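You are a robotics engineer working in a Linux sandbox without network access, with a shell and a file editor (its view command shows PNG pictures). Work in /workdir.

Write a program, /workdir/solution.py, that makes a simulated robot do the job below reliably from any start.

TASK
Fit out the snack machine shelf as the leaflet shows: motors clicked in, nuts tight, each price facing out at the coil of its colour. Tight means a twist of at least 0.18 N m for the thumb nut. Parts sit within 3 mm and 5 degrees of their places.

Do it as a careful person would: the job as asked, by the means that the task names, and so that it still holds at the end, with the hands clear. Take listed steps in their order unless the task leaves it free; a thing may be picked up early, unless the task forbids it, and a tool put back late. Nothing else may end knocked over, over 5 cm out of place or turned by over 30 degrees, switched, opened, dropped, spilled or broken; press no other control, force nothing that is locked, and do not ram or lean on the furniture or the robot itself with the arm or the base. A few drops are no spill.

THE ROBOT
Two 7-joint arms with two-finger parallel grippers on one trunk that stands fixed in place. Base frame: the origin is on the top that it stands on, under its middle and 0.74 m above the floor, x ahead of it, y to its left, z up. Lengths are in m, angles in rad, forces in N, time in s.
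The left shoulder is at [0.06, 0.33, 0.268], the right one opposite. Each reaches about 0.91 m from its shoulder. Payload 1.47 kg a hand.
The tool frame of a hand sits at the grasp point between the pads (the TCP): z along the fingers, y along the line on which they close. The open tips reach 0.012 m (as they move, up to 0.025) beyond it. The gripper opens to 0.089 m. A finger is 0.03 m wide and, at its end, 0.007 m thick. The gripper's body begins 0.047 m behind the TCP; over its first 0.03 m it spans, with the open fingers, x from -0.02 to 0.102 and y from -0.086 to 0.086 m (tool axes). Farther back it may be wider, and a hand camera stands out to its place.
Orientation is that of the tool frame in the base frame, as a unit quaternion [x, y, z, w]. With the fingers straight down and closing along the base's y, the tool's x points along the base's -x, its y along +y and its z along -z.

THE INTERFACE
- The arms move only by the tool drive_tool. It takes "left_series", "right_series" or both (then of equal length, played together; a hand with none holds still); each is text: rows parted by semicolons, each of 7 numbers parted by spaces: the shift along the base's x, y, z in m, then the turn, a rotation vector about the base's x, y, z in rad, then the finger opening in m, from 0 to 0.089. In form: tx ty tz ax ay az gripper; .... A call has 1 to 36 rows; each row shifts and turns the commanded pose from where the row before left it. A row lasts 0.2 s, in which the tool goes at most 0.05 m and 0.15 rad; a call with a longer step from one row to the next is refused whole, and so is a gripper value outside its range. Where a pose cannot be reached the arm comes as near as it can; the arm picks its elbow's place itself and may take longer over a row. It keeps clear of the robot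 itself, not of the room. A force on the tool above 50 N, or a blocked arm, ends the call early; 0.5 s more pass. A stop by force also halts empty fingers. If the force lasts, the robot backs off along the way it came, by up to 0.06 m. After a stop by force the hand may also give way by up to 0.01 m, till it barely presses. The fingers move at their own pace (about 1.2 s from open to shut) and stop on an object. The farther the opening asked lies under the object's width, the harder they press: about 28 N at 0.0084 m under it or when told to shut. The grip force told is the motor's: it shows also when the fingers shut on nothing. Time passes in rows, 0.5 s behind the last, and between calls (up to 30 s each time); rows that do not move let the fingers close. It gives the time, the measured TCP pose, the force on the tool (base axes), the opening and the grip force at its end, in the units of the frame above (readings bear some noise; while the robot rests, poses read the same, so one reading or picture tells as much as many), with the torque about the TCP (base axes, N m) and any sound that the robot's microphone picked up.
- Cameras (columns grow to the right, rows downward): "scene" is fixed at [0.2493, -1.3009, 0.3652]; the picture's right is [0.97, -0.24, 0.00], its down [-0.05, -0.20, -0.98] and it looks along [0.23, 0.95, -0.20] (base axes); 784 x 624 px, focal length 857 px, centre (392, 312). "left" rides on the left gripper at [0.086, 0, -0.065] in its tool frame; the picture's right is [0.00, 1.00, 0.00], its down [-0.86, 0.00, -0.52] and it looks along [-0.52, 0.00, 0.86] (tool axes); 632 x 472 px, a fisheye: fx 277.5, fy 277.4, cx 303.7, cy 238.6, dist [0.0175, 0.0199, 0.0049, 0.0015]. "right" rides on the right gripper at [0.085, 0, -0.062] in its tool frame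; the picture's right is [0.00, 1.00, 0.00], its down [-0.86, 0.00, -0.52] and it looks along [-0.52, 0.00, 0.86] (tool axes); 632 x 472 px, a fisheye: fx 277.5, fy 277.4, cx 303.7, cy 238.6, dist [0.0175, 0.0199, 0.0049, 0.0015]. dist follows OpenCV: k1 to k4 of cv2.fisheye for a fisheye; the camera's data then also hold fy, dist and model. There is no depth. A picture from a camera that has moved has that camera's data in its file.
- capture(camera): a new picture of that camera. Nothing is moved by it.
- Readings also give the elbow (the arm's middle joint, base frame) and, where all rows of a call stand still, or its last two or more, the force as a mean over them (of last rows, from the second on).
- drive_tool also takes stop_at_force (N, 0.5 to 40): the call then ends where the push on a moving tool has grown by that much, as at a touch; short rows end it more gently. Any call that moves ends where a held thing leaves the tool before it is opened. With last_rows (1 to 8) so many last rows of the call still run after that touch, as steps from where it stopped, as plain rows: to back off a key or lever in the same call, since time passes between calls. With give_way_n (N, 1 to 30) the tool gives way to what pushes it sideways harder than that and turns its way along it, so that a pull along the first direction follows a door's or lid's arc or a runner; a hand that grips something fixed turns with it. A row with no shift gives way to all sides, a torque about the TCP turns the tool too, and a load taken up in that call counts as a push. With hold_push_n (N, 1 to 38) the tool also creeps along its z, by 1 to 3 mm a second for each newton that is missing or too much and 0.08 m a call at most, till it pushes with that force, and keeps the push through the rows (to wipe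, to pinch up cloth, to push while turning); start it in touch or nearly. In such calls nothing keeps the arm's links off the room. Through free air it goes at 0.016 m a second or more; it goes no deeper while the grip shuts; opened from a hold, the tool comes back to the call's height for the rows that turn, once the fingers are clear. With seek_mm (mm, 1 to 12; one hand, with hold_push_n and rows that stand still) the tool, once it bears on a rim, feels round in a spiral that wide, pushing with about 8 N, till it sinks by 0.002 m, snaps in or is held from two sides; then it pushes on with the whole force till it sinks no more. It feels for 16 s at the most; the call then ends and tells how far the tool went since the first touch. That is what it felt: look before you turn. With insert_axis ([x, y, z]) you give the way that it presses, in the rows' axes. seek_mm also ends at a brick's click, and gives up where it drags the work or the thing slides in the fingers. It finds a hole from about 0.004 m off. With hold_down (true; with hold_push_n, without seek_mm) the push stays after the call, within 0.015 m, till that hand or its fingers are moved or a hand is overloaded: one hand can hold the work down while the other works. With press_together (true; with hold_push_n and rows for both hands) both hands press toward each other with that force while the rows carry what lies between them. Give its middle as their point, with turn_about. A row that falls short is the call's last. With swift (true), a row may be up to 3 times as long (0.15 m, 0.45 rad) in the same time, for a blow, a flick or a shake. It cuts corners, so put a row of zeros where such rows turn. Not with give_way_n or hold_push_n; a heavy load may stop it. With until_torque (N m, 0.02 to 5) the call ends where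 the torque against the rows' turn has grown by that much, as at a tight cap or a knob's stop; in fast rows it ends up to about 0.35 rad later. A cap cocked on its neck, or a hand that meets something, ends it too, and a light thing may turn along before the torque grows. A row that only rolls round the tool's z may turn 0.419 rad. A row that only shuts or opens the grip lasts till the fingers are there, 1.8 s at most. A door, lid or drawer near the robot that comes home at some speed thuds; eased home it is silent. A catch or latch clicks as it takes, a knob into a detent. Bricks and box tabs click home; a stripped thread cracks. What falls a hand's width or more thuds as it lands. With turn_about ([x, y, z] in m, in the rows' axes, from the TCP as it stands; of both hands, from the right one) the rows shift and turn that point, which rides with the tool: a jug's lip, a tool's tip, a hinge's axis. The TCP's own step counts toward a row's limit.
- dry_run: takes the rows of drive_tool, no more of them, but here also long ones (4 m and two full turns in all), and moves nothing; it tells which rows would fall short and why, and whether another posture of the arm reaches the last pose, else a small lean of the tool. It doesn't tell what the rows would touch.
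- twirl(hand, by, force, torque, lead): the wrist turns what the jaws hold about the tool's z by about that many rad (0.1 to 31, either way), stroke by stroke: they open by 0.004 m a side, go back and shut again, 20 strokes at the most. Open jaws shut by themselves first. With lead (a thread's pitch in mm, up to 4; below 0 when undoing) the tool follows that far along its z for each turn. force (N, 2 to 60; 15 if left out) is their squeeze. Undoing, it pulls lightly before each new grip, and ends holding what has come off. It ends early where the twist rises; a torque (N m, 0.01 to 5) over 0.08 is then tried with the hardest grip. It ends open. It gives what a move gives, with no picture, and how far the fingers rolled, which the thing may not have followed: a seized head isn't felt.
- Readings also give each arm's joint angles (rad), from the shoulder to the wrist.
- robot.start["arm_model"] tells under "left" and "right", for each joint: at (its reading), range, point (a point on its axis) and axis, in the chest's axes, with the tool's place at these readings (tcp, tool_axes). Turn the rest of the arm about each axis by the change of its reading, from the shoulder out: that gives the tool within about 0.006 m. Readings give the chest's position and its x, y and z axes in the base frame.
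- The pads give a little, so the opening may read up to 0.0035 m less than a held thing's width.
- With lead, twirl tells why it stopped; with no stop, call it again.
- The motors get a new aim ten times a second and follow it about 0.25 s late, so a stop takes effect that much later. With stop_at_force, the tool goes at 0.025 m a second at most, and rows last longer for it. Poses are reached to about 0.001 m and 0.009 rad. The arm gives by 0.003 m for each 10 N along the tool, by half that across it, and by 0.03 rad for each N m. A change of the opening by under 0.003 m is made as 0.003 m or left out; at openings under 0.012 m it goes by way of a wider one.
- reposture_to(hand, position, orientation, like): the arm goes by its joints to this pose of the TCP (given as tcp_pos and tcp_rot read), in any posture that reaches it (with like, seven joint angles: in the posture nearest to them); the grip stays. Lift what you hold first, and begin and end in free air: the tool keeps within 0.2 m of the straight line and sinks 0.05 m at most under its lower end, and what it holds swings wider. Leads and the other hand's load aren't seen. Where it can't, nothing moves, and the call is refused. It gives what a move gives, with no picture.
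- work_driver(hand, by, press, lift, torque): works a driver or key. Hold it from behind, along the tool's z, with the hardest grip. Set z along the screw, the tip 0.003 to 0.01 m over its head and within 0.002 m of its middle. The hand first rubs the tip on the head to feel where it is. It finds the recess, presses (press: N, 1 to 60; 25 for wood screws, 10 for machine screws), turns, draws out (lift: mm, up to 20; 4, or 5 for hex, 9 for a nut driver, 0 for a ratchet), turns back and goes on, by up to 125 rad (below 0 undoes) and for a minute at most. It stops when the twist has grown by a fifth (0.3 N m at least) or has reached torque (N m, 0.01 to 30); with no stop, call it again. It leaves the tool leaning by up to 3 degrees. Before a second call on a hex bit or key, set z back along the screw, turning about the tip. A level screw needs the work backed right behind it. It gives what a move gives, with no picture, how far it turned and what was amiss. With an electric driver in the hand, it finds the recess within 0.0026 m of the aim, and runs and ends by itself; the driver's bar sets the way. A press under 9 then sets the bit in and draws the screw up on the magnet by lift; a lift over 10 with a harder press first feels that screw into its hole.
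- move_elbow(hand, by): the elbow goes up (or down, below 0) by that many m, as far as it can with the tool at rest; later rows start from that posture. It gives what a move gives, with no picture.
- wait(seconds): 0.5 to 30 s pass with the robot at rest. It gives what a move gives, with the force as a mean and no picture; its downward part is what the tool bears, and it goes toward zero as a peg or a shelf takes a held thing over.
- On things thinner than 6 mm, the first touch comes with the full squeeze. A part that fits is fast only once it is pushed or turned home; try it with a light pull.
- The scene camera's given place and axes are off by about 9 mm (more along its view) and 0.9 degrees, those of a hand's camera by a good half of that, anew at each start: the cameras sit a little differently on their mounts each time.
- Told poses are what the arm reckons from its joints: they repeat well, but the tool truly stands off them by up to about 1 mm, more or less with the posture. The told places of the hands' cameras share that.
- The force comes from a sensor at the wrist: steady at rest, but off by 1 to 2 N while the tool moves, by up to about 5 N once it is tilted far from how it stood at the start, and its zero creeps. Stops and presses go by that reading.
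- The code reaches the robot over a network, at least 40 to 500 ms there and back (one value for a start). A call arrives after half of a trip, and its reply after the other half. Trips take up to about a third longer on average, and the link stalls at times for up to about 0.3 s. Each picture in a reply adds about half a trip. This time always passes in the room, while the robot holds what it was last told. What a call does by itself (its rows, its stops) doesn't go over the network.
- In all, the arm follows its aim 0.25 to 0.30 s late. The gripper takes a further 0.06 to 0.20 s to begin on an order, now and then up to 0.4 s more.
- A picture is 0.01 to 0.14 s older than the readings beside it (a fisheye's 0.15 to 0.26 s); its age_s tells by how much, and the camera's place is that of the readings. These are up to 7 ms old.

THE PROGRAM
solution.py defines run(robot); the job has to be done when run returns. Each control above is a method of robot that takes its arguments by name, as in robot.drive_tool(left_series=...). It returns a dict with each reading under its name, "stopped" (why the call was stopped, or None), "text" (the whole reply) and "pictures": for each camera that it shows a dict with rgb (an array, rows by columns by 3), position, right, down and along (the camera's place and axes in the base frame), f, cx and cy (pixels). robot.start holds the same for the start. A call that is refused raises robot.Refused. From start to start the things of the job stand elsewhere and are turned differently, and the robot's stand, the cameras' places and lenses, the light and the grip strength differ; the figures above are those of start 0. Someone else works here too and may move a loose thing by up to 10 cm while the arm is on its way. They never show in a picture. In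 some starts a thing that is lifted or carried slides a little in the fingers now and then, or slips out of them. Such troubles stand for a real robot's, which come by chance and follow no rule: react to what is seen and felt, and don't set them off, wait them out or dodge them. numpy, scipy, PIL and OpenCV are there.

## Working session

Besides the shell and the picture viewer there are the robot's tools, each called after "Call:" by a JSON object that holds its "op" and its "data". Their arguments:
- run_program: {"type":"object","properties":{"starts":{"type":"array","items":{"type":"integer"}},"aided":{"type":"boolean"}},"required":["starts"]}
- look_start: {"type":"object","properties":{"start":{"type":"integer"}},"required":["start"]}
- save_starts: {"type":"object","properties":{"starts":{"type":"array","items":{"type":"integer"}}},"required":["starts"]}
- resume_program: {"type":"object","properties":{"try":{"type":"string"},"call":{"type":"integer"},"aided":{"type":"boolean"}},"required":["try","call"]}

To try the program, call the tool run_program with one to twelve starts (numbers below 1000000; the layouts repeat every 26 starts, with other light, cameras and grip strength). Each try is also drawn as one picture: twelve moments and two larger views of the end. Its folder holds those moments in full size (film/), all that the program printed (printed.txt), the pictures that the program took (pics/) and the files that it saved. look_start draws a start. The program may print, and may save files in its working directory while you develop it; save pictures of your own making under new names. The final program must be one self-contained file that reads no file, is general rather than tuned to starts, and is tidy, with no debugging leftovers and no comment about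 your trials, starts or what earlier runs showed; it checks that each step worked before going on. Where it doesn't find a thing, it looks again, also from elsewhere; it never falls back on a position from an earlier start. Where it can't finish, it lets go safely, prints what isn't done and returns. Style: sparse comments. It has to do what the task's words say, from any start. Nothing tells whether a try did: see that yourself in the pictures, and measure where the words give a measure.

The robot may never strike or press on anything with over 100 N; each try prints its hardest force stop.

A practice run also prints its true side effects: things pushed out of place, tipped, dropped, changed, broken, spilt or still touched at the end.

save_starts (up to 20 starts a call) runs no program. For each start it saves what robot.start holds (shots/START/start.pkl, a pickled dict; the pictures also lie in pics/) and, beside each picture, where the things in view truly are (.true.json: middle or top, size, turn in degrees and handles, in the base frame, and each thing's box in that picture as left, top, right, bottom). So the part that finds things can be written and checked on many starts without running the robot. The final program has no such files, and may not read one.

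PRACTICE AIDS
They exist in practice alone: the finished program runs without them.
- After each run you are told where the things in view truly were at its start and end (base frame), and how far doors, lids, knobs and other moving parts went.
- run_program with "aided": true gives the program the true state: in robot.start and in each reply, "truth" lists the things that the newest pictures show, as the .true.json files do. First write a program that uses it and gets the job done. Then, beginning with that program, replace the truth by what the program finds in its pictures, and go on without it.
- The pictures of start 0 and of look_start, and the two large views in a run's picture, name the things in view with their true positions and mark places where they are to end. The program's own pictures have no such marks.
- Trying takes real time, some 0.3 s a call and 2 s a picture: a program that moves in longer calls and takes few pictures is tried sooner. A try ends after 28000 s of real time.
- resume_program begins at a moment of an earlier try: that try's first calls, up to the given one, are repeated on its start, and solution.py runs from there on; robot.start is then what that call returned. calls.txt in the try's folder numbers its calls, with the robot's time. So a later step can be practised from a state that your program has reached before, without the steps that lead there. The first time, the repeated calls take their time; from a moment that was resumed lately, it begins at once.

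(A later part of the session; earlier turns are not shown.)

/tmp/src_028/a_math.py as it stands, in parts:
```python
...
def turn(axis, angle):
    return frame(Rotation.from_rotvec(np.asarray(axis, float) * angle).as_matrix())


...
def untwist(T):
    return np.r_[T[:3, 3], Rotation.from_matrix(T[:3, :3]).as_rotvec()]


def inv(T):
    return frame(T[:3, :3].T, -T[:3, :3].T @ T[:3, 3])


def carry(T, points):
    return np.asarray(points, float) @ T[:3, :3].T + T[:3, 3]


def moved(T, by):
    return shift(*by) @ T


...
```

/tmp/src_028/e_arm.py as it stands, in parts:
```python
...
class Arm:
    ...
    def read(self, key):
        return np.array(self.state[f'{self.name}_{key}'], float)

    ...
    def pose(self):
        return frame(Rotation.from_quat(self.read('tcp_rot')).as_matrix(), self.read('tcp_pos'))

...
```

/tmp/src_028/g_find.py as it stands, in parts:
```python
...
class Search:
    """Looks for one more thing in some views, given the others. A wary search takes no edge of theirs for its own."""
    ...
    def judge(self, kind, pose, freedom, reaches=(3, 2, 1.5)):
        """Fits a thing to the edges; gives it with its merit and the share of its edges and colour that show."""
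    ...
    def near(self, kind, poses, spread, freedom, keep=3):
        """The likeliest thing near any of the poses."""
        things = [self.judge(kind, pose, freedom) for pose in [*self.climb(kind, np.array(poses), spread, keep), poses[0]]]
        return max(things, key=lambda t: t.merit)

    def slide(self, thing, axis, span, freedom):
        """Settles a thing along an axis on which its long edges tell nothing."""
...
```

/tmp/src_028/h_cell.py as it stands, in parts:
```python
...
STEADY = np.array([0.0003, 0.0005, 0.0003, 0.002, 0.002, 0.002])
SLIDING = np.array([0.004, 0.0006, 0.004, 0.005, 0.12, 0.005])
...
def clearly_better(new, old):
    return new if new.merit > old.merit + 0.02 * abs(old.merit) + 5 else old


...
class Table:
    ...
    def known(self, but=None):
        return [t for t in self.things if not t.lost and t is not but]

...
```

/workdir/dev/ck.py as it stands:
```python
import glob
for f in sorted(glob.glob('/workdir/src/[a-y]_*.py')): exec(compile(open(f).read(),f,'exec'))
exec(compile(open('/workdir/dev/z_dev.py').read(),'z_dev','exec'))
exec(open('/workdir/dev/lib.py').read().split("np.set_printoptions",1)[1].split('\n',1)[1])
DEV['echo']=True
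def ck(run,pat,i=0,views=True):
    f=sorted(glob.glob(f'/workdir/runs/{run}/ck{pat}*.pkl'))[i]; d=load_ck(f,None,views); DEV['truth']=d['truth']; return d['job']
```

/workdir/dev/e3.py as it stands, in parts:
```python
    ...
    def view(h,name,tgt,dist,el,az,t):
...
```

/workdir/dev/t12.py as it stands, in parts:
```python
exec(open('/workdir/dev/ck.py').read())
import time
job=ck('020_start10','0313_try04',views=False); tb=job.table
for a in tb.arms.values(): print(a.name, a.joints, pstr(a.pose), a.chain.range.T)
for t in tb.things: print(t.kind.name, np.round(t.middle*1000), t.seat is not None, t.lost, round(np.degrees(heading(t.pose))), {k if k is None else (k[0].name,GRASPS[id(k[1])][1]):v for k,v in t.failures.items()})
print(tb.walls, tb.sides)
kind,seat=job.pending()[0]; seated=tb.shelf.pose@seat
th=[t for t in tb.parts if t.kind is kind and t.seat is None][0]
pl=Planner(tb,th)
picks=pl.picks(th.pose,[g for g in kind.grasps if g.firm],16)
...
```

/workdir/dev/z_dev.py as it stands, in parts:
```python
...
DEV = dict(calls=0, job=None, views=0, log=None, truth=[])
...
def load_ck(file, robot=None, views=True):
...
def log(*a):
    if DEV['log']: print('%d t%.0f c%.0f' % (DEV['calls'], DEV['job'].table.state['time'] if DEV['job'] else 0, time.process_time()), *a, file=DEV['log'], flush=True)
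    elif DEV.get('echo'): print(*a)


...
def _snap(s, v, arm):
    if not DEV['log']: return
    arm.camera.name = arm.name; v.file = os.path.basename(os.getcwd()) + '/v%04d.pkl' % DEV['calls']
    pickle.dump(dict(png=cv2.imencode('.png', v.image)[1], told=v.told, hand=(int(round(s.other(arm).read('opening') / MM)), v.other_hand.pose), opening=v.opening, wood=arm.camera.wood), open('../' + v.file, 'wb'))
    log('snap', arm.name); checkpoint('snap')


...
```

```bash
cd /workdir; cat > dev/t34.py <<'E'
exec(open('/workdir/dev/ck.py').read())
import os,re
DEV['echo']=False
cases=[]
for lg in sorted(glob.glob('/workdir/runs/02[0-6]_*/log.txt')):
    k=''
    for l in open(lg):
        if 'ATTEMPT' in l: k=l
        if 'gauge_load' in l and 'coil' in k and 'SIDE' not in l: cases.append((lg.split('/')[-2],int(l.split()[0])))
print(len(cases))
for run,c in cases:
    f=f'/workdir/runs/{run}/ck{c:04d}_snap.pkl'
    try: d=load_ck(f,None,False)
    except Exception as e: continue
    tb=d['job'].table
    arm=next((a for a in tb.arms.values() if a.load),None)
    if not arm: continue
    # only the last view
    import pickle as pk
    try: d=load_ck(f,None,True)
    except Exception as e: print(run,c,'ERR',e); continue
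    DEV['truth']=d['truth']; tb=d['job'].table; view=tb.views[-1]; arm=view.arm; thing=arm.load
    kind, down = thing.kind, -arm.pose[2, :3]
    search = Search([view], tb.known(thing), tb.sides, arm)
    k0 = search.judge(kind, thing.pose, STEADY)
    kept = clearly_better(search.slide(k0, down, (-1.5, 12), STEADY), k0)
    spread = SLIDING + np.array([0, 0, 0, 0.04, 0, 0.03])
    starts = [kept.pose] * 3 + [moved(thing.pose, sag * down) for sag in np.linspace(0, 0.009, 10)]
    found = search.near(kind, starts, spread, np.maximum(spread / 6, STEADY))
    found = search.slide(found, X, (-4.5, 4.5), np.maximum(spread / 6, STEADY))
    def tw(t): return np.round(untwist(t.pose@inv(thing.pose))*np.array([1000]*3+[57.3]*3),1)
    tr=[t for t in d['truth'] if kind.name.split()[0]+' snack' in t['name']][-1]
    tl=lambda t: np.degrees(np.arccos((arm.pose@t.pose)[2,2]))
    print(run,c,kind.name[:3],'kept %.0f'%kept.merit,tw(kept)[:3],'found %.0f (%+.0f%%)'%(found.merit,100*(found.merit/kept.merit-1)),tw(found),'tilt k%.0f f%.0f T%.0f'%(tl(kept),tl(found),tr['tilt']),flush=True)
E
OMP_NUM_THREADS=1 timeout 560 python dev/t34.py 2>&1 | cut -c1-170
```

```text
88
020_start1 272 red kept 406 [-0.1 -0.1  0.1] found 597 (+47%) [-1.6 -0.3  0.1 -0.5  1.9  1.6] tilt k0 f2 T0
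020_start1 309 yel kept 474 [ 0.7 -0.1  0.1] found 590 (+24%) [-0.  -0.  -0.   0.2 -0.   1.3] tilt k0 f1 T1
020_start1 329 gre kept 418 [-0.4 -0.4  1.1] found 638 (+53%) [-2.6  0.4  0.1  1.5  2.8  0.8] tilt k0 f3 T2
020_start12 305 red kept 348 [ 0.5 -0.1  1. ] found 468 (+35%) [ 0.8 -0.4  0.  -0.3 -1.2  1.3] tilt k0 f1 T0
020_start12 327 yel kept 331 [-0.1  0.1  0. ] found 437 (+32%) [-0.4 -0.1 -0.1 -0.2  0.4  1.1] tilt k0 f1 T0
020_start12 349 gre kept 533 [-0.1 -0.4 -0.3] found 640 (+20%) [ 0.1  0.3  0.   0.9 -0.7  0.9] tilt k0 f1 T1
020_start4 270 red kept 352 [ 0.3 -0.1  1.2] found 466 (+33%) [ 1.   0.1 -0.1  0.  -1.   1.2] tilt k0 f1 T0
020_start4 290 yel kept 343 [-0.3 -0.2  0.3] found 452 (+32%) [ 0.1  0.1 -0.3  0.3 -0.3  1.1] tilt k0 f1 T0
020_start4 312 gre kept 487 [-0.1 -0.6 -0. ] found 721 (+48%) [-0.4  0.4  0.1  1.2  0.1  0.9] tilt k0 f1 T1
020_start7 281 red kept 268 [-0.3  0.7  3.6] found 504 (+88%) [ 2.6 -0.8  1.1 -2.1 -5.1  1.2] tilt k0 f6 T4
020_start7 303 yel kept 460 [-0.2 -0.1 -0.6] found 494 (+7%) [-0.3  0.1 -1.   0.3  0.5  0.7] tilt k0 f0 T0
020_start7 325 gre kept 248 [-0.   0.9  4.3] found 487 (+96%) [ 16.1   0.1   2.8  -0.6 -20.9   1.2] tilt k0 f21 T4
020_start7 333 gre kept 478 [ 0.3 -0.2  0.4] found 486 (+2%) [-0.2 -0.1  0.2  0.2  0.9  0.3] tilt k0 f1 T13
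020_start8 287 red kept 356 [-0.   0.5  0.5] found 513 (+44%) [-1.4 -0.3 -0.1 -1.1  1.2  1.5] tilt k0 f2 T1
020_start8 307 yel kept 435 [-0.5 -0.   0.2] found 563 (+29%) [-0.2 -0.2  0.1 -0.3  0.   1.2] tilt k0 f0 T0
020_start8 327 gre kept 435 [-0.4  0.4 -0.5] found 576 (+32%) [ 1.1 -0.4 -0.  -0.9 -0.9  0.9] tilt k1 f2 T1
021_start35 246 red kept 325 [ 0.  -0.1  0.1] found 506 (+56%) [-0.1  0.2 -0.2  0.3 -0.1  1.6] tilt k0 f0 T0
021_start35 266 yel kept 356 [-0.3  0.  -0.1] found 494 (+39%) [-0.  -0.2 -0.2 -0.5  0.5  1.3] tilt k0 f1 T1
021_start35 287 gre kept 389 [0.1 0.6 0.9] found 556 (+43%) [ 1.1 -0.3 -0.3 -1.1 -2.1  0.9] tilt k0 f2 T2
021_start36 273 red kept 352 [-0.2 -0.2 -0.2] found 535 (+52%) [-1.3  0.   0.   0.1  2.   1.5] tilt k0 f2 T1
021_start36 294 yel kept 385 [-0.1 -0.2 -0.1] found 541 (+40%) [-0.7 -0.  -0.1  0.2  0.6  1.3] tilt k0 f1 T1
021_start36 315 gre kept 448 [ 0.5 -0.5 -0.2] found 641 (+43%) [ 0.3  0.3 -0.   1.  -0.3  1. ] tilt k1 f1 T1
021_start40 273 red kept 310 [-0.3  0.2  0.2] found 467 (+51%) [ 1.1  0.2  0.1  0.1 -1.   1.5] tilt k0 f1 T1
021_start40 311 yel kept 615 [-0.1 -0.2 -0.6] found 677 (+10%) [-0.1 -0.3 -0.4 -0.3  0.2  0.9] tilt k90 f90 T90
021_start40 333 yel kept 479 [-0.5 -0.3 -0.3] found 564 (+18%) [-1.4 -0.1 -0.3  0.2  1.1  0.9] tilt k90 f89 T90
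021_start40 354 yel kept 490 [-0.3 -0.4 -0.6] found 557 (+14%) [-1.3  0.  -0.6  0.4  1.2  0.8] tilt k90 f89 T90
021_start40 375 yel kept 490 [-0.  -0.2 -0.6] found 547 (+12%) [-1.1 -0.1 -0.4  0.1  1.3  0.8] tilt k90 f89 T90
021_start40 396 yel kept 380 [-1.2  0.2  0.5] found 539 (+42%) [-1.6  0.1  1.1  0.6 -1.2  0.5] tilt k90 f92 T94
021_start40 417 yel kept 325 [1.9 0.8 2.3] found 510 (+57%) [-3.2 -0.6  1.1 -1.3  8.2  0.7] tilt k90 f82 T91
021_start40 443 yel kept 341 [-0.3 -0.3 -0.2] found 516 (+52%) [-4.6 -0.3 -0.1 -0.3  6.1  0.9] tilt k90 f84 T90
021_start40 492 yel kept 226 [ 0.  -0.3  0. ] found 430 (+90%) [-0.8  0.2 -0.5  0.9  1.7  1. ] tilt k90 f89 T89
021_start41 224 red kept 332 [ 0.2 -0.1  0.3] found 469 (+41%) [-0.4  0.1  0.1  0.3 -0.4  1.5] tilt k0 f0 T0
021_start41 244 yel kept 424 [ 0.3 -0.1 -0.2] found 538 (+27%) [-0.7  0.1 -0.1  0.3  0.4  1.2] tilt k0 f1 T1
021_start41 264 gre kept 493 [-0.2 -0.2 -0.2] found 576 (+17%) [-0.6  0.1  0.1  0.4  0.2  0.9] tilt k0 f0 T1
025_start52 268 red kept 394 [ 0.1 -0.1  0.3] found 525 (+33%) [ 0.6 -0.  -0.   0.  -0.8  1.4] tilt k0 f1 T0
025_start52 323 yel kept 404 [-0.5 -0.8 -0.3] found 527 (+30%) [-0.9 -0.  -0.3  0.2  0.7  1.1] tilt k90 f91 T90
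025_start52 346 yel kept 448 [0.7 0.1 0.5] found 603 (+34%) [-0.3 -0.5 -0.6 -1.   0.4  1.2] tilt k0 f0 T0
025_start52 369 yel kept 438 [ 0.4 -0.  -0. ] found 591 (+35%) [ 0.1 -0.1 -0.1  0.2  0.1  1.2] tilt k0 f0 T0
025_start52 390 gre kept 485 [-0.4  0.2 -0.6] found 541 (+12%) [ 0.9 -0.2 -0.4 -0.5 -0.9  0.8] tilt k0 f1 T1
025_start54 329 red kept 388 [ 0.1 -0.2 -0.1] found 589 (+52%) [-0.1 -0.1 -0.4  0.1 -0.   1.5] tilt k0 f0 T0
025_start54 353 yel kept 418 [-0.3 -0.   0.7] found 564 (+35%) [ 0.1 -0.2 -0.2 -0.3 -0.5  1.1] tilt k0 f1 T0
025_start54 378 gre kept 620 [-0.4 -0.2  0.1] found 676 (+9%) [-0.1  0.  -0.   0.4 -0.1  1. ] tilt k0 f0 T1
025_start58 314 red kept 370 [-0.3 -0.4 -0.1] found 536 (+45%) [-0.1  0.1  0.1  0.5  0.3  1.6] tilt k0 f1 T1
025_start58 335 yel kept 373 [-0.1 -0.3 -0.2] found 560 (+50%) [-0.7  0.2 -0.2  0.6  0.7  1.4] tilt k0 f1 T1
025_start58 357 gre kept 345 [ 0.2 -0.6  0.5] found 688 (+99%) [-1.4  0.6  0.3  1.7  1.5  1.2] tilt k0 f3 T2
025_start63 285 red kept 380 [-0.5  0.   0.2] found 506 (+33%) [-0.   0.  -0.2  0.1 -0.2  1.4] tilt k0 f0 T0
025_start63 306 yel kept 434 [ 0.3 -0.2 -0.2] found 530 (+22%) [-0.1 -0.  -0.1  0.3 -0.1  1.2] tilt k1 f1 T1
025_start63 326 gre kept 542 [ 0.1 -0.2 -0.3] found 569 (+5%) [-0.   0.  -0.2  0.3  0.1  0.9] tilt k0 f0 T0
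025_start65 356 red kept 396 [ 0.3 -0.1  1.5] found 523 (+32%) [ 0.8 -0.1 -0.1 -0.1 -1.2  1.2] tilt k0 f1 T0
025_start65 404 yel kept 153 [-1.1  0.1 -0.7] found 477 (+212%) [ 1.6 -0.8  1.2 -2.2 -4.3  1.4] tilt k90 f86 T87
025_start65 427 yel kept 374 [-0.6 -0.   0.2] found 551 (+47%) [-1.1 -0.   0.2  0.2  1.2  1.3] tilt k0 f2 T1
025_start65 446 yel kept 261 [-0.1 -0.1  4.2] found 540 (+107%) [-3.2  0.6  2.8  1.8  5.1  1.5] tilt k0 f5 T4
025_start65 488 gre kept 374 [0.4 0.4 0.3] found 525 (+40%) [ 0.4 -0.2 -0.3 -0.7 -0.7  1. ] tilt k0 f1 T1
025_start66 311 red kept 357 [-0.1 -0.   0.2] found 526 (+47%) [-0.3  0.1  0.1  0.3 -0.1  1.5] tilt k0 f0 T0
025_start66 333 yel kept 324 [-0.1  0.2 -0.1] found 439 (+35%) [ 0.5 -0.3  0.  -0.6 -0.3  1. ] tilt k0 f1 T0
025_start66 354 gre kept 447 [-0.1 -0.3 -0.2] found 586 (+31%) [-0.4  0.5  0.3  1.4 -0.2  0.8] tilt k1 f1 T2
025_start68 349 red kept 400 [0.  0.3 1.6] found 513 (+28%) [ 2.6  0.1  0.6  0.  -4.1  1.4] tilt k0 f4 T1
025_start68 370 yel kept 440 [ 0.4 -0.2  0.3] found 556 (+26%) [-1.  -0.1  0.3  0.1  0.7  1.3] tilt k0 f1 T1
025_start68 390 gre kept 350 [-0.1 -0.4  1.5] found 691 (+97%) [ 0.7  1.  -0.1  2.9 -1.1  0.9] tilt k0 f3 T3
025_start69 342 red kept 399 [-0.2 -0.3  1.1] found 551 (+38%) [-0.   0.1  0.7  0.5 -0.8  1.3] tilt k1 f1 T1
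025_start69 363 yel kept 471 [-0.4 -0.1  0.7] found 555 (+18%) [-0.2 -0.4 -0.1 -0.4 -0.7  0.9] tilt k0 f1 T1
025_start69 385 gre kept 381 [-0.4 -0.4  1.6] found 709 (+86%) [-1.   0.5  0.6  1.7  0.6  0.7] tilt k0 f2 T2
026_start70 324 red kept 400 [0.3 0.1 1. ] found 524 (+31%) [ 0.8 -0.3 -0.4 -0.5 -0.8  1.4] tilt k0 f1 T1
026_start70 349 yel kept 438 [-0.1 -0.2 -0.1] found 510 (+16%) [ 0.5  0.2 -0.5  0.4 -0.5  0.9] tilt k0 f1 T0
026_start70 374 gre kept 439 [ 0.  -0.5 -0.2] found 596 (+36%) [-0.4  0.4  0.1  1.   0.2  1. ] tilt k0 f1 T1
026_start71 287 red kept 371 [-0.1 -0.1  0.1] found 558 (+50%) [ 0.6  0.1 -0.3  0.4 -1.1  1.5] tilt k0 f1 T1
026_start71 307 yel kept 454 [ 0.6 -0.1 -0. ] found 563 (+24%) [-0.7 -0.  -0.2  0.1  0.4  1.2] tilt k0 f1 T1
026_start71 327 gre kept 604 [-0.4 -0.2 -0.2] found 674 (+12%) [-0.4  0.1 -0.2  0.5 -0.1  1. ] tilt k0 f0 T1
026_start72 270 red kept 376 [-0.2 -0.2  0.2] found 554 (+47%) [-1.8 -0.3  0.  -0.3  1.9  1.6] tilt k0 f2 T0
026_start72 292 yel kept 416 [-0.2 -0.   0.7] found 560 (+35%) [ 0.4 -0.1 -0.1  0.  -0.7  1.2] tilt k0 f0 T0
026_start72 316 gre kept 475 [ 0.2 -0.4  0.2] found 676 (+42%) [ 0.7  0.4 -0.1  1.3 -0.5  1. ] tilt k0 f1 T1
026_start73 302 red kept 401 [ 0.5 -0.   0.7] found 543 (+36%) [ 0.7 -0.1  0.1 -0.1 -0.7  1.4] tilt k0 f1 T0
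026_start73 326 yel kept 396 [0.1 0.1 0.4] found 536 (+35%) [-0.4 -0.4 -0.2 -0.8  0.2  1.1] tilt k0 f1 T1
026_start73 346 gre kept 514 [-0.4  0.3 -0.7] found 580 (+13%) [ 0.5 -0.3 -0.5 -0.6 -0.5  0.9] tilt k0 f1 T1
026_start74 360 red kept 342 [0.1 0.1 0.9] found 473 (+38%) [-0.9 -0.2  0.  -0.8  1.5  1.6] tilt k0 f2 T0
026_start74 382 yel kept 379 [0.2 0.2 0.8] found 484 (+28%) [-0.4 -0.3  0.3 -0.5  0.3  1.1] tilt k0 f1 T0
026_start74 402 gre kept 443 [0.  0.2 0.5] found 547 (+23%) [-1.3 -0.3  0.2 -0.9  1.4  0.8] tilt k0 f2 T1
026_start75 295 red kept 404 [-0.1  0.3  0.2] found 556 (+37%) [ 0.5 -0.2  0.3 -0.4 -0.6  1.2] tilt k0 f1 T1
026_start75 316 yel kept 512 [-0.3 -0.1  0. ] found 558 (+9%) [-0.3 -0.  -0.2 -0.1  0.6  1. ] tilt k0 f1 T0
026_start75 341 gre kept 405 [0.4 0.4 1. ] found 499 (+23%) [  9.4   0.5   1.4   0.8 -12.9   0.7] tilt k0 f13 T1
026_start75 347 gre kept 499 [ 0.  -0.1  0.2] found 520 (+4%) [-0.3 -0.1  0.2 -0.1  0.7  0.2] tilt k0 f1 T13
026_start75 393 gre kept 343 [-0.2  0.8  1.7] found 556 (+62%) [ 3.4 -0.5  0.5 -1.6 -5.3  0.9] tilt k0 f5 T2
026_start76 299 red kept 370 [-0.5 -0.6 -0.6] found 582 (+57%) [-0.4  0.   0.   0.1  0.2  1.6] tilt k0 f0 T0
026_start76 321 yel kept 440 [-0.2  0.1  0.7] found 587 (+33%) [-0.4 -0.1  0.3 -0.2  0.   1.2] tilt k0 f0 T0
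026_start76 342 gre kept 389 [-0.3 -0.8  1.9] found 683 (+76%) [-3.5  0.4  0.4  1.4  4.4  1.1] tilt k0 f5 T2
026_start77 263 red kept 404 [-0.1 -0.2 -0. ] found 547 (+35%) [ 0.5 -0.  -0.1  0.2  0.2  1.6] tilt k0 f0 T0
026_start77 283 yel kept 440 [ 0.5 -0.1 -0.1] found 595 (+35%) [-0.8  0.1 -0.1  0.3  0.3  1.3] tilt k0 f0 T0
026_start77 303 gre kept 534 [ 0.2 -0.3 -0.4] found 642 (+20%) [-0.   0.3 -0.2  0.8 -0.   1. ] tilt k0 f1 T1
```

```bash
cd /workdir; cat > dev/t35.py <<'E'
exec(open('/workdir/dev/ck.py').read())
DEV['echo']=False
cases=[('020_start1',329),('020_start4',270),('020_start7',281),('020_start7',325),('021_start40',396),('021_start40',417),('021_start40',443),('025_start65',404),('025_start65',446),('025_start68',349),('025_start68',390),('025_start58',357),('026_start75',341),('026_start75',393),('026_start76',342),('026_start72',270),('026_start74',360)]
for run,c in cases:
    d=load_ck(f'/workdir/runs/{run}/ck{c:04d}_snap.pkl',None,True)
    DEV['truth']=d['truth']; tb=d['job'].table; view=tb.views[-1]; arm=view.arm; thing=arm.load
    kind, down = thing.kind, -arm.pose[2, :3]
    search = Search([view], tb.known(thing), tb.sides, arm)
    k0 = search.judge(kind, thing.pose, STEADY)
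    kept = clearly_better(search.slide(k0, down, (-1.5, 12), STEADY), k0)
    tr=[t for t in d['truth'] if kind.name.split()[0]+' snack' in t['name']][-1]
    def tw(t): return np.round(untwist(t.pose@inv(thing.pose))*np.array([1000]*3+[57.3]*3),1)
    tl=lambda t: np.degrees(np.arccos((arm.pose@t.pose)[2,2]))
    print(run,c,kind.name[:3],'T%.0f'%tr['tilt'])
    for name,sy,piv in (('old',0.12,0),('a',0.015,0),('b',0.01,1)):
        spread = np.array([0.004, 0.0006, 0.004, 0.045, sy, 0.035])
        starts = [kept.pose] * 3 + [moved(turn(Y,a)@thing.pose, sag * down) for sag in np.linspace(0, 0.009, 10 if not piv else 4) for a in ((0,) if not piv else np.linspace(-0.15,0.15,7))]
        found = search.near(kind, starts, spread, np.maximum(spread / 6, STEADY))
        found = search.slide(found, X, (-4.5, 4.5), np.maximum(spread / 6, STEADY))
        print('    ',name,'%.0f'%found.merit,tw(found),'tilt %.1f'%tl(found), 'mid err',np.round((carry(arm.pose@found.pose,kind.shape.middle)-tr['centre'])*1000,1),flush=True)
E
OMP_NUM_THREADS=1 timeout 560 python dev/t35.py 2>&1 | cut -c1-170
```

```text
020_start1 329 gre T2
     old 638 [-2.6  0.4  0.1  1.5  2.8  0.8] tilt 3.0 mid err [ 0.1 -1.  -0.5]
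     a 542 [ 0.3 -0.2  0.8  0.8  0.   1.2] tilt 0.7 mid err [-0.2 -0.2 -1.4]
     b 645 [-2.7  0.4  0.1  1.4  3.   1. ] tilt 3.2 mid err [ 0.1 -0.9 -0.5]
020_start4 270 red T0
     old 466 [ 1.   0.1 -0.1  0.  -1.   1.2] tilt 1.0 mid err [ 0.  -0.  -0.5]
     a 485 [ 0.1  0.1 -0.5  0.  -0.1  1.9] tilt 0.1 mid err [-0.2  0.1 -0.1]
     b 469 [ 0.3 -0.  -0.2 -0.2 -0.   1.3] tilt 0.3 mid err [ 0.  -0.1 -0.4]
020_start7 281 red T4
     old 504 [ 2.6 -0.8  1.1 -2.1 -5.1  1.2] tilt 5.5 mid err [ 0.4 -0.3 -0.1]
     a 504 [ 0.2 -1.1  0.5 -2.8 -1.9  1.4] tilt 3.3 mid err [ 0.4 -0.6  0.3]
     b 496 [ 3.3 -0.6  1.  -1.7 -6.1  1.4] tilt 6.4 mid err [ 0.4 -0.2 -0. ]
020_start7 325 gre T4
     old 487 [ 16.1   0.1   2.8  -0.6 -20.9   1.2] tilt 21.1 mid err [ 1.2  1.  -0.2]
     a 561 [ 1.1 -1.3  0.  -3.6 -1.5  0.9] tilt 3.8 mid err [ 0.7 -0.1 -0.1]
     b 548 [ 4.3 -0.9  0.2 -3.  -5.5  1. ] tilt 6.3 mid err [ 0.8  0.1 -0.1]
021_start40 396 yel T94
     old 539 [-1.6  0.1  1.1  0.6 -1.2  0.5] tilt 91.7 mid err [-0.6  0.5  0.8]
     a 540 [-2.6 -0.   1.1  0.4 -0.   0.5] tilt 90.5 mid err [-0.7  0.7  0.8]
     b 539 [-2.6 -0.   1.1  0.4 -0.   0.5] tilt 90.5 mid err [-0.7  0.7  0.8]
021_start40 417 yel T91
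     old 510 [-3.2 -0.6  1.1 -1.3  8.2  0.7] tilt 82.0 mid err [-1.1  1.  -0.1]
     a 576 [ 3.5 -0.   0.5  0.3 -0.1  0.6] tilt 90.4 mid err [-0.3  0.8 -0. ]
     b 559 [ 0.6 -0.3  0.8 -0.3  3.4  0.7] tilt 86.9 mid err [-0.6  1.1 -0.1]
021_start40 443 yel T90
     old 516 [-4.6 -0.3 -0.1 -0.3  6.1  0.9] tilt 83.6 mid err [-0.8  0.4  0.3]
     a 563 [ 0.6  0.2 -0.7  0.9 -0.8  1. ] tilt 90.6 mid err [-0.2  0.2  0.4]
     b 571 [-0.3  0.1 -0.6  0.7  0.4  1. ] tilt 89.4 mid err [-0.3  0.3  0.4]
025_start65 404 yel T87
     old 477 [ 1.6 -0.8  1.2 -2.2 -4.3  1.4] tilt 86.2 mid err [ 1.2  0.5 -0.1]
     a 470 [-0.3 -1.2  1.  -2.9 -1.8  1.4] tilt 88.9 mid err [ 0.9  0.3 -0.1]
     b 433 [ 5.3 -0.5  1.7 -1.4 -9.   1.6] tilt 81.5 mid err [ 1.6  0.4 -0.3]
025_start65 446 yel T4
     old 540 [-3.2  0.6  2.8  1.8  5.1  1.5] tilt 5.3 mid err [ 1.1  0.7 -0.5]
     a 529 [0.4 0.8 2.4 2.6 0.6 1.4] tilt 2.5 mid err [ 0.7  0.5 -0.3]
     b 544 [-1.   0.7  2.5  2.3  2.3  1.5] tilt 3.1 mid err [ 0.8  0.6 -0.4]
025_start68 349 red T1
     old 513 [ 2.6  0.1  0.6  0.  -4.1  1.4] tilt 4.3 mid err [-0.4  0.2 -0.8]
     a 541 [-0.2 -0.4  0.6 -1.1 -0.3  1.4] tilt 1.2 mid err [-0.6 -0.1 -0.8]
     b 537 [-0.4 -0.4  0.6 -1.2 -0.   1.4] tilt 1.2 mid err [-0.7 -0.2 -0.9]
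025_start68 390 gre T3
     old 691 [ 0.7  1.  -0.1  2.9 -1.1  0.9] tilt 2.9 mid err [ 0.5 -0.3 -0.1]
     a 432 [-1.2  1.2  1.4  2.3  1.4  2.1] tilt 2.4 mid err [ 0.8  0.4 -1.7]
     b 680 [-3.3  0.7  0.   2.2  3.9  1. ] tilt 4.3 mid err [ 0.8 -0.1 -0.2]
025_start58 357 gre T2
     old 688 [-1.4  0.6  0.3  1.7  1.5  1.2] tilt 2.7 mid err [-0.5 -0.3 -0.5]
     a 678 [-1.9  0.5  0.2  1.5  2.2  1.3] tilt 3.0 mid err [-0.4 -0.4 -0.5]
     b 691 [-0.2  0.7  0.2  1.9  0.   1.1] tilt 2.0 mid err [-0.4 -0.2 -0.4]
026_start75 341 gre T1
     old 499 [  9.4   0.5   1.4   0.8 -12.9   0.7] tilt 13.0 mid err [-0.1  1.7 -0.9]
     a 552 [-0.7 -0.4 -0.1 -1.2  0.6  0.8] tilt 1.0 mid err [-0.3  1.  -0.7]
     b 536 [ 1.9 -0.2  0.  -0.7 -2.8  0.9] tilt 2.9 mid err [-0.2  1.2 -0.7]
026_start75 393 gre T2
     old 556 [ 3.4 -0.5  0.5 -1.6 -5.3  0.9] tilt 5.3 mid err [-0.6  0.3 -0.1]
     a 555 [ 0.1 -0.7  0.1 -2.1 -0.9  0.9] tilt 2.4 mid err [-0.6  0.   0.1]
     b 530 [ 6.  -0.2  1.  -1.1 -8.8  0.8] tilt 8.5 mid err [-0.6  0.4 -0.3]
026_start76 342 gre T2
     old 683 [-3.5  0.4  0.4  1.4  4.4  1.1] tilt 4.7 mid err [ 1.1 -0.4 -0.3]
     a 676 [-2.2  0.7  0.4  1.8  2.8  1.2] tilt 3.4 mid err [ 1.1 -0.4 -0.3]
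     b 684 [-3.3  0.5  0.4  1.5  4.2  1.1] tilt 4.5 mid err [ 1.1 -0.4 -0.3]
026_start72 270 red T0
     old 554 [-1.8 -0.3  0.  -0.3  1.9  1.6] tilt 2.0 mid err [ 0.  -0.6 -0. ]
     a 552 [-0.1 -0.1 -0.1  0.1 -0.1  1.6] tilt 0.1 mid err [-0.2 -0.5  0. ]
     b 548 [ 0.1 -0.1 -0.1  0.1 -0.4  1.6] tilt 0.3 mid err [-0.3 -0.5  0. ]
026_start74 360 red T0
     old 473 [-0.9 -0.2  0.  -0.8  1.5  1.6] tilt 1.9 mid err [ 0.6 -0.  -0.6]
     a 484 [ 0.5 -0.   0.2 -0.2 -0.7  1.6] tilt 0.3 mid err [ 0.6  0.3 -0.8]
     b 476 [-0.1 -0.1  0.1 -0.5  0.2  1.6] tilt 0.7 mid err [ 0.6  0.2 -0.8]
```

```bash
cd /workdir; python - <<'E'
s=open('dev/t35.py').read()
a=s.index("    for name,sy,piv")
s=s[:a]+'''    for name,spread,keep in (('c',np.array([0.003,0.0006,0.003,0.02,0.015,0.03]),3),('d',np.array([0.004,0.0006,0.004,0.045,0.015,0.035]),3)):
        starts = [kept.pose] * 3 + [moved(turn(X,a)@thing.pose, sag * down) for sag in np.linspace(0, 0.009, 10) for a in np.linspace(-0.07,0.07,5)]
        found = search.near(kind, starts, spread, np.maximum(spread / 6, STEADY),keep)
        found = search.slide(found, X, (-4.5, 4.5), np.maximum(spread / 6, STEADY))
        print('    ',name,'%.0f'%found.merit,tw(found),'tilt %.1f'%tl(found), 'mid err',np.round((carry(arm.pose@found.pose,kind.shape.middle)-tr['centre'])*1000,1),flush=True)
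'''
open('dev/t36.py','w').write(s)
E
OMP_NUM_THREADS=1 timeout 560 python dev/t36.py 2>&1 | cut -c1-170
```

```text
020_start1 329 gre T2
     c 440 [-0.7 -0.3  1.3  0.4  0.   0.2] tilt 0.2 mid err [ 0.2 -1.3 -1.9]
     d 669 [-0.9  0.6  0.1  1.8  0.6  0.9] tilt 1.7 mid err [-0.1 -0.9 -0.5]
020_start4 270 red T0
     c 455 [ 0.4  0.1  0.  -0.1 -0.1  1.1] tilt 0.2 mid err [ 0.1 -0.2 -0.7]
     d 481 [ 0.3  0.1 -0.5  0.1 -0.3  1.9] tilt 0.3 mid err [-0.2  0.1 -0.1]
020_start7 281 red T4
     c 468 [-1.1 -1.7  0.5 -3.7 -0.1  1.2] tilt 3.5 mid err [ 0.4 -0.7  0.4]
     d 493 [-0.3 -1.4  0.5 -3.1 -1.1  1.3] tilt 3.2 mid err [ 0.4 -0.7  0.3]
020_start7 325 gre T4
     c 559 [ 0.7 -1.3 -0.  -3.7 -1.   0.9] tilt 3.6 mid err [ 0.7 -0.1 -0. ]
     d 321 [-0.8 -2.1 -1.3 -4.6  1.9  0.5] tilt 4.8 mid err [ 1.3 -0.6  1.4]
021_start40 396 yel T94
     c 540 [-2.6 -0.   1.1  0.3 -0.   0.5] tilt 90.5 mid err [-0.7  0.7  0.8]
     d 540 [-2.   0.1  1.1  0.5 -0.7  0.5] tilt 91.2 mid err [-0.7  0.6  0.8]
021_start40 417 yel T91
     c 574 [ 3.4 -0.   0.5  0.2 -0.   0.6] tilt 90.3 mid err [-0.3  0.8 -0. ]
     d 577 [3.  0.  0.6 0.2 0.4 0.6] tilt 89.9 mid err [-0.4  0.9 -0. ]
021_start40 443 yel T90
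     c 566 [ 0.4  0.1 -0.7  0.9 -0.5  1. ] tilt 90.3 mid err [-0.3  0.3  0.4]
     d 556 [ 1.   0.2 -0.7  1.  -1.2  1. ] tilt 91.0 mid err [-0.2  0.2  0.5]
025_start65 404 yel T87
     c 462 [-1.  -1.2  0.9 -3.1 -0.7  1.4] tilt 89.9 mid err [ 0.8  0.2 -0.1]
     d 444 [-1.5 -1.3  0.8 -3.3  0.   1.4] tilt 90.7 mid err [ 0.7  0.1 -0.1]
025_start65 446 yel T4
     c 538 [-1.8  0.7  2.6  2.2  3.3  1.5] tilt 3.8 mid err [ 0.9  0.6 -0.4]
     d 507 [ 1.3  0.9  2.3  2.7 -0.4  1.4] tilt 2.7 mid err [ 0.5  0.5 -0.3]
025_start68 349 red T1
     c 466 [-0.8 -2.   1.2 -2.9  0.6  1.1] tilt 3.0 mid err [-0.4  0.  -1.3]
     d 542 [-1.3 -0.5  0.5 -1.5  1.2  1.5] tilt 1.8 mid err [-0.7 -0.3 -0.7]
025_start68 390 gre T3
     c 696 [-1.3  0.9 -0.   2.6  1.4  0.9] tilt 2.7 mid err [ 0.7 -0.2 -0.2]
     d 700 [-0.8  0.9 -0.   2.7  0.7  0.9] tilt 2.5 mid err [ 0.7 -0.2 -0.2]
025_start58 357 gre T2
     c 689 [ 0.1  0.7  0.1  1.9 -0.4  1.1] tilt 2.0 mid err [-0.4 -0.2 -0.4]
     d 691 [-2.1  0.6  0.3  1.6  2.4  1.2] tilt 3.3 mid err [-0.6 -0.3 -0.5]
026_start75 341 gre T1
     c 550 [-0.4 -0.4  0.  -1.1  0.1  0.8] tilt 0.8 mid err [-0.3  1.  -0.7]
     d 555 [-0.6 -0.4 -0.1 -1.1  0.6  0.8] tilt 0.9 mid err [-0.3  1.  -0.6]
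026_start75 393 gre T2
     c 556 [-0.2 -0.8  0.2 -2.3 -0.5  0.9] tilt 2.4 mid err [-0.6 -0.   0.1]
     d 549 [-0.1 -0.8  0.1 -2.2 -0.6  0.9] tilt 2.4 mid err [-0.6 -0.   0.1]
026_start76 342 gre T2
     c 700 [-0.1  0.6  0.3  1.9  0.3  1. ] tilt 1.9 mid err [ 0.8 -0.3 -0.2]
     d 687 [-1.7  0.6  0.4  1.8  2.2  1. ] tilt 2.9 mid err [ 1.  -0.4 -0.3]
026_start72 270 red T0
     c 546 [ 0.4 -0.1 -0.1  0.2 -0.7  1.6] tilt 0.6 mid err [-0.3 -0.4  0.1]
     d 547 [ 0.4 -0.1 -0.1  0.2 -0.8  1.6] tilt 0.7 mid err [-0.3 -0.5  0.1]
026_start74 360 red T0
     c 472 [ 0.2 -0.3  0.3 -0.6 -0.1  1.4] tilt 0.5 mid err [ 0.7  0.2 -0.9]
     d 476 [-0.  -0.1  0.2 -0.5  0.2  1.6] tilt 0.7 mid err [ 0.6  0.2 -0.8]
```

```bash
cd /workdir; python - <<'E'
s=open('dev/t35.py').read()
a=s.index("    for name,sy,piv")
s=s[:a]+'''    import time
    for name,free,reaches in (('e',np.array([0.001,0.0005,0.001,0.015,0.005,0.015]),(4,3,2,1.5)),('f',np.array([0.002,0.0005,0.002,0.03,0.01,0.03]),(5,4,3,2,1.5))):
        t0=time.time()
        starts = [moved(turn(X,a)@thing.pose@np.eye(4), sag * down) for sag in np.linspace(0, 0.009, 4) for a in np.linspace(-0.07,0.07,5)]
        found = max((search.judge(kind,T,free,reaches) for T in starts),key=lambda t:t.merit)
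        found = search.slide(found, X, (-4.5, 4.5), free)
        print('    ',name,'%.0f'%found.merit,tw(found),'tilt %.1f'%tl(found), 'mid err',np.round((carry(arm.pose@found.pose,kind.shape.middle)-tr['centre'])*1000,1),'%.1fs'%(time.time()-t0),flush=True)
'''
open('dev/t36.py','w').write(s)
E
OMP_NUM_THREADS=1 timeout 560 python dev/t36.py 2>&1 | cut -c1-170; sed -n '/^def fit/,/^def /p' src/f_view.py
```

```text
020_start1 329 gre T2
     e 675 [-0.2  0.6  0.1  1.9 -0.1  1. ] tilt 1.7 mid err [-0.1 -0.8 -0.5] 0.3s
     f 674 [-0.1  0.6  0.1  1.9 -0.2  1. ] tilt 1.7 mid err [-0.1 -0.8 -0.5] 0.4s
020_start4 270 red T0
     e 488 [ 0.2  0.1 -0.5  0.  -0.1  1.9] tilt 0.1 mid err [-0.1  0.1 -0.1] 0.3s
     f 481 [ 0.4  0.1 -0.5  0.1 -0.4  1.9] tilt 0.5 mid err [-0.1  0.1 -0.1] 0.3s
020_start7 281 red T4
     e 494 [-1.  -1.2  0.2 -3.1 -0.3  1.7] tilt 3.0 mid err [ 0.3 -0.8  0.6] 0.3s
     f 498 [-0.5 -1.2  0.3 -3.  -0.9  1.6] tilt 3.0 mid err [ 0.3 -0.7  0.5] 0.3s
020_start7 325 gre T4
     e 556 [ 0.  -1.3 -0.1 -3.8 -0.   0.9] tilt 3.6 mid err [ 0.7 -0.2  0. ] 0.3s
     f 553 [ 0.2 -1.3 -0.1 -3.8 -0.3  0.9] tilt 3.6 mid err [ 0.7 -0.2  0. ] 0.3s
021_start40 396 yel T94
     e 542 [-2.5  0.   1.1  0.4 -0.1  0.5] tilt 90.6 mid err [-0.7  0.6  0.8] 0.3s
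     f 542 [-2.2  0.   1.1  0.5 -0.6  0.5] tilt 91.1 mid err [-0.7  0.6  0.8] 0.4s
021_start40 417 yel T91
     e 575 [ 3.4 -0.   0.5  0.3  0.   0.6] tilt 90.3 mid err [-0.3  0.8 -0. ] 0.3s
     f 576 [ 3.3 -0.   0.5  0.2  0.1  0.6] tilt 90.2 mid err [-0.3  0.9 -0. ] 0.3s
021_start40 443 yel T90
     e 571 [-0.1  0.1 -0.6  0.7  0.3  1. ] tilt 89.5 mid err [-0.3  0.3  0.4] 0.3s
     f 574 [-0.3  0.1 -0.6  0.7  0.5  1. ] tilt 89.3 mid err [-0.3  0.3  0.4] 0.4s
025_start65 404 yel T87
     e 452 [-1.3 -1.3  0.9 -3.2 -0.2  1.4] tilt 90.4 mid err [ 0.8  0.1 -0.2] 0.3s
     f 466 [-0.9 -1.2  0.9 -3.1 -0.8  1.4] tilt 89.8 mid err [ 0.8  0.2 -0.2] 0.3s
025_start65 446 yel T4
     e 517 [0.8 0.8 2.3 2.6 0.2 1.4] tilt 2.5 mid err [ 0.6  0.5 -0.3] 0.3s
     f 524 [0.5 0.8 2.3 2.6 0.6 1.4] tilt 2.5 mid err [ 0.6  0.5 -0.3] 0.3s
025_start68 349 red T1
     e 539 [-0.5 -0.4  0.6 -1.2 -0.   1.4] tilt 1.2 mid err [-0.7 -0.2 -0.8] 0.2s
     f 541 [-0.5 -0.4  0.6 -1.2  0.1  1.4] tilt 1.2 mid err [-0.7 -0.2 -0.8] 0.3s
025_start68 390 gre T3
     e 699 [-0.2  0.9 -0.1  2.7  0.   0.9] tilt 2.5 mid err [ 0.6 -0.3 -0.2] 0.3s
     f 702 [-0.3  0.9 -0.1  2.7  0.1  0.9] tilt 2.5 mid err [ 0.6 -0.3 -0.2] 0.4s
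025_start58 357 gre T2
     e 696 [-0.3  0.7  0.2  1.9  0.1  1.1] tilt 2.0 mid err [-0.4 -0.2 -0.4] 0.3s
     f 692 [-0.4  0.7  0.2  1.9  0.3  1.1] tilt 2.1 mid err [-0.5 -0.2 -0.4] 0.3s
026_start75 341 gre T1
     e 554 [-0.  -0.3 -0.3 -1.  -0.1  0.9] tilt 0.7 mid err [-0.1  1.  -0.4] 0.3s
     f 554 [-0.  -0.3 -0.2 -1.  -0.2  0.9] tilt 0.7 mid err [-0.2  1.  -0.6] 0.4s
026_start75 393 gre T2
     e 555 [-0.5 -0.8  0.1 -2.3 -0.1  0.9] tilt 2.4 mid err [-0.6 -0.   0.2] 0.3s
     f 555 [-0.3 -0.8  0.1 -2.2 -0.3  0.9] tilt 2.4 mid err [-0.6 -0.   0.1] 0.4s
026_start76 342 gre T2
     e 698 [0.  0.7 0.3 2.  0.1 1. ] tilt 1.9 mid err [ 0.8 -0.3 -0.2] 0.3s
     f 695 [-0.1  0.7  0.3  2.   0.3  1. ] tilt 2.0 mid err [ 0.8 -0.3 -0.2] 0.3s
026_start72 270 red T0
     e 552 [-0.2 -0.1 -0.1  0.1  0.   1.6] tilt 0.1 mid err [-0.2 -0.5  0. ] 0.2s
     f 553 [-0.3 -0.1 -0.1  0.   0.1  1.6] tilt 0.2 mid err [-0.2 -0.5  0. ] 0.3s
026_start74 360 red T0
     e 474 [ 0.2  0.1  0.1 -0.3 -0.1  1.7] tilt 0.3 mid err [ 0.7  0.2 -0.7] 0.3s
     f 478 [ 0.5  0.   0.1 -0.2 -0.5  1.6] tilt 0.2 mid err [ 0.7  0.3 -0.8] 0.4s
def fit(sightings, freedom, reaches, views=(), cameras=()):
    """Moves the things in freedom, each within its spread, and the given views and cameras until the edges meet."""
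    keys = [*freedom, *views, *cameras]
    blocks = {key: slice(6 * i, 6 * i + 6) for i, key in enumerate(keys)}
    prior = np.concatenate([*freedom.values()] + [WOBBLE] * len(views) + [MOUNTING] * len(cameras)) ** -2.0
    state = np.concatenate([np.zeros(6 * len(freedom))] + [gear.error for gear in keys[len(freedom):]])
    for reach in reaches:
        terms = []
        for s in sightings:
            if not s.measure(reach):
                continue
            view, thing, parts = s.view, s.thing, {}
            if thing in freedom:
                pull = s.pull @ (view.seen(thing) @ inv(thing.pose))[:3, :3]
                parts[thing] = np.c_[pull, np.cross(carry(thing.pose, s.points) - thing.middle, pull)]
            if view in views and thing.arm is not view.arm:
                pull = s.pull @ view.camera.mount[:3, :3].T
                parts[view] = -np.c_[pull, np.cross(carry(view.camera.mount, s.P), pull)]
            if view.camera in cameras:
                parts[view.camera] = -np.c_[s.pull, np.cross(s.P, s.pull)]
            if parts:
                terms.append((np.r_[tuple(blocks[k] for k in parts)], np.hstack(list(parts.values())),
                              s.offset, s.clear * np.minimum(s.length / 3, 1)))
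        step = np.zeros(len(state))
        for k in range(5):
            normal, target = np.diag(prior), -prior * state
            for columns, J, offset, weight in terms:
                weighted = J.T * weight / (1 + ((offset - J @ step[columns]) / max(0.5, 0.7 * reach * 0.7 ** k)) ** 2) ** 2
                normal[np.ix_(columns, columns)] += weighted @ J
                target[columns] += weighted @ offset
            step = np.linalg.solve(normal, target)
        state += step
        for t in freedom:
            t.pose = shift(*t.middle) @ twist(step[blocks[t]]) @ shift(*-t.middle) @ t.pose
        for gear in keys[len(freedom):]:
            gear.error = state[blocks[gear]].copy()


def finger_sighting(view):
```

```bash
cd /workdir; cat runs/028_start106/printed.txt; ls runs/028_start106 runs/029* | head -40; ls runs/028_start106/pics | wc -l; awk 'NR>=200 && NR<=520' runs/028_start106/calls.txt | awk '{printf "%s:%s:%s ", $1,$2,substr($4,1,3)} NR%10==0{print ""}'
```

```text
motor: it does not go in
motor: stopped in row 24 (left hand): the held thing left the tool; the commanded pose is now the measured one
motor: stopped in row 21 (left hand): the arm was blocked (forearm on something outside); the commanded pose is now the measured one
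motor: stopped (left hand): the held thing left the tool; the commanded pose is now the measured one
All parts are fitted.
runs/028_start106:
calls.txt
film
film.png
pics
printed.txt
solution.py

runs/029_start106:
calls.txt
film
film.png
pics
printed.txt
solution.py
state.pkl
160
200:424.0:wai 201:424.2:cap 202:425.4:dri 203:429.3:dri 204:432.4:dri 205:434.5:dri 206:435.8:dri 207:436.9:dri 208:438.6:rep 209:441.0:rep 
210:442.9:dri 211:444.1:wai 212:444.3:cap 213:445.7:dri 214:447.7:rep 215:449.6:rep 216:450.7:dri 217:451.6:dri 218:455.6:dri 219:458.9:dri 
220:460.4:dri 221:461.7:dri 222:464.1:dri 223:465.0:dri 224:468.3:rep 225:470.6:rep 226:472.5:dri 227:474.4:rep 228:476.1:rep 229:477.9:rep 
230:479.7:rep 231:480.9:dri 232:482.8:rep 233:484.4:rep 234:486.1:dri 235:487.3:wai 236:487.5:cap 237:490.7:rep 238:491.8:dri 239:493.0:wai 
240:493.2:cap 241:494.6:dri 242:497.1:dri 243:500.3:dri 244:502.2:dri 245:503.6:dri 246:506.3:dri 247:508.2:dri 248:511.4:dri 249:513.3:dri 
250:515.2:dri 251:517.5:rep 252:518.6:dri 253:519.8:wai 254:520.0:cap 255:523.2:rep 256:524.3:dri 257:525.5:wai 258:525.7:cap 259:527.1:dri 
260:529.6:dri 261:532.7:dri 262:534.6:dri 263:535.9:dri 264:538.7:dri 265:540.4:dri 266:543.5:dri 267:545.5:dri 268:547.5:dri 269:550.0:rep 
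270:551.1:dri 271:552.3:wai 272:552.5:cap 273:555.7:rep 274:556.8:dri 275:558.0:wai 276:558.2:cap 277:559.7:dri 278:562.2:dri 279:565.6:dri 
280:567.5:dri 281:568.8:dri 282:571.6:dri 283:573.3:dri 284:576.4:dri 285:578.4:dri 286:580.3:dri 287:582.6:rep 288:583.8:dri 289:585.0:wai 
290:585.1:cap 291:588.3:rep 292:589.4:dri 293:590.6:wai 294:590.8:cap 295:592.2:dri 296:594.8:dri 297:598.0:dri 298:599.9:dri 299:601.3:dri 
300:604.0:dri 301:605.7:dri 302:608.9:dri 303:610.8:dri 304:612.7:dri 305:615.0:rep 306:616.2:dri 307:617.4:wai 308:617.5:cap 309:621.0:rep 
310:622.1:dri 311:623.3:wai 312:623.5:cap 313:624.9:dri 314:627.4:dri 315:630.7:dri 316:632.7:dri 317:634.0:dri 318:636.7:dri 319:638.5:dri 
320:641.6:dri 321:643.5:dri 322:645.5:dri 323:647.1:wai 324:653.1:dri 325:654.8:wai 326:655.9:dri 327:659.0:dri 328:660.2:wai 329:660.4:cap 
330:663.4:rep 331:664.5:dri 332:665.7:wai 333:665.9:cap 334:672.5:rep 335:674.2:dri 336:675.4:wai 337:675.6:cap 338:676.8:dri 339:680.7:dri 
340:684.2:dri 341:686.5:dri 342:688.0:dri 343:694.8:dri 344:696.5:wai 345:698.3:rep 346:700.0:rep 347:701.3:dri 348:702.5:wai 349:702.7:cap 
350:704.0:dri 351:705.7:dri 352:709.0:dri 353:710.3:dri 354:712.5:dri 355:713.4:dri 356:719.5:rep 357:722.2:rep 358:723.3:dri 359:724.5:wai 
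360:724.7:cap 361:725.9:dri 362:729.8:dri 363:733.1:dri 364:734.9:dri 365:736.2:dri 366:737.8:dri 367:739.5:rep 368:741.2:wai 369:742.3:dri 
370:745.6:dri 371:746.8:wai 372:747.0:cap 373:751.1:rep 374:753.8:rep 375:754.9:dri 376:756.1:wai 377:756.3:cap 378:774.1:rep 379:775.8:dri 
380:777.0:wai 381:777.2:cap 382:778.4:dri 383:782.3:dri 384:785.6:dri 385:787.4:dri 386:788.7:dri 387:789.9:dri 388:792.4:rep 389:794.9:rep 
390:796.0:dri 391:797.2:wai 392:797.4:cap 393:798.6:dri 394:799.9:dri 395:802.8:dri 396:804.1:dri 397:806.2:dri 398:807.2:dri 399:811.2:rep 
400:812.3:dri 401:814.1:rep 402:815.8:rep 403:817.6:rep 404:819.3:dri 405:820.5:wai 406:820.7:cap 407:822.1:dri 408:826.0:dri 409:829.5:dri 
410:831.1:dri 411:832.4:dri 412:837.7:dri 413:838.9:wai 414:839.1:cap 415:840.3:dri 416:842.9:dri 417:845.7:dri 418:847.6:dri 419:848.6:dri 
420:851.1:dri 421:852.0:dri 422:853.3:dri 423:855.5:dri 424:856.6:dri 425:860.4:rep 426:863.4:rep 427:864.7:dri 428:865.9:wai 429:866.0:cap 
430:867.9:dri 431:871.9:dri 432:875.2:dri 433:876.7:dri 434:878.0:dri 435:881.3:dri 436:882.5:wai 437:882.7:cap 438:884.0:dri 439:887.0:dri 
440:891.9:dri 441:893.2:dri 442:895.4:dri 443:896.9:dri 444:898.1:wai 445:898.3:cap 446:902.7:rep 447:904.2:rep 448:905.8:rep 449:907.7:dri 
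450:909.5:rep 451:911.0:dri 452:912.2:wai 453:912.4:cap 454:914.2:dri 455:918.1:dri 456:921.2:dri 457:922.8:dri 458:924.1:dri 459:928.8:dri 
460:930.0:wai 461:930.2:cap 462:931.5:dri 463:934.5:dri 464:939.5:dri 465:940.9:dri 466:943.0:dri 467:944.3:dri 468:945.5:wai 469:945.7:cap 
470:949.1:rep 471:950.6:rep 472:951.8:dri 473:954.2:rep 474:956.5:rep 475:958.1:rep 476:960.1:dri 477:961.2:wai 478:961.4:cap 479:963.4:dri 
480:967.3:dri 481:970.6:dri 482:972.1:dri 483:973.5:dri 484:977.6:dri 485:978.8:wai 486:979.0:cap 487:980.3:dri 488:983.3:dri 489:988.1:dri 
490:989.4:dri 491:991.5:dri 492:993.5:dri 493:994.6:wai 494:994.8:cap 495:997.6:rep 496:1000.0:rep 497:1002.1:dri 498:1003.3:wai 499:1003.5:cap 
500:1004.7:dri 501:1008.7:dri 502:1012.0:dri 503:1013.5:dri 504:1014.9:dri 505:1019.3:dri 506:1020.5:wai 507:1020.6:cap 508:1022.0:dri 509:1023.5:dri 
510:1026.6:dri 511:1028.8:dri 512:1030.9:dri 513:1031.8:dri 514:1033.0:wai 515:1033.2:cap 516:1036.6:rep 517:1038.1:rep 518:1040.2:dri 519:1041.4:wai 
520:1041.6:cap 
```

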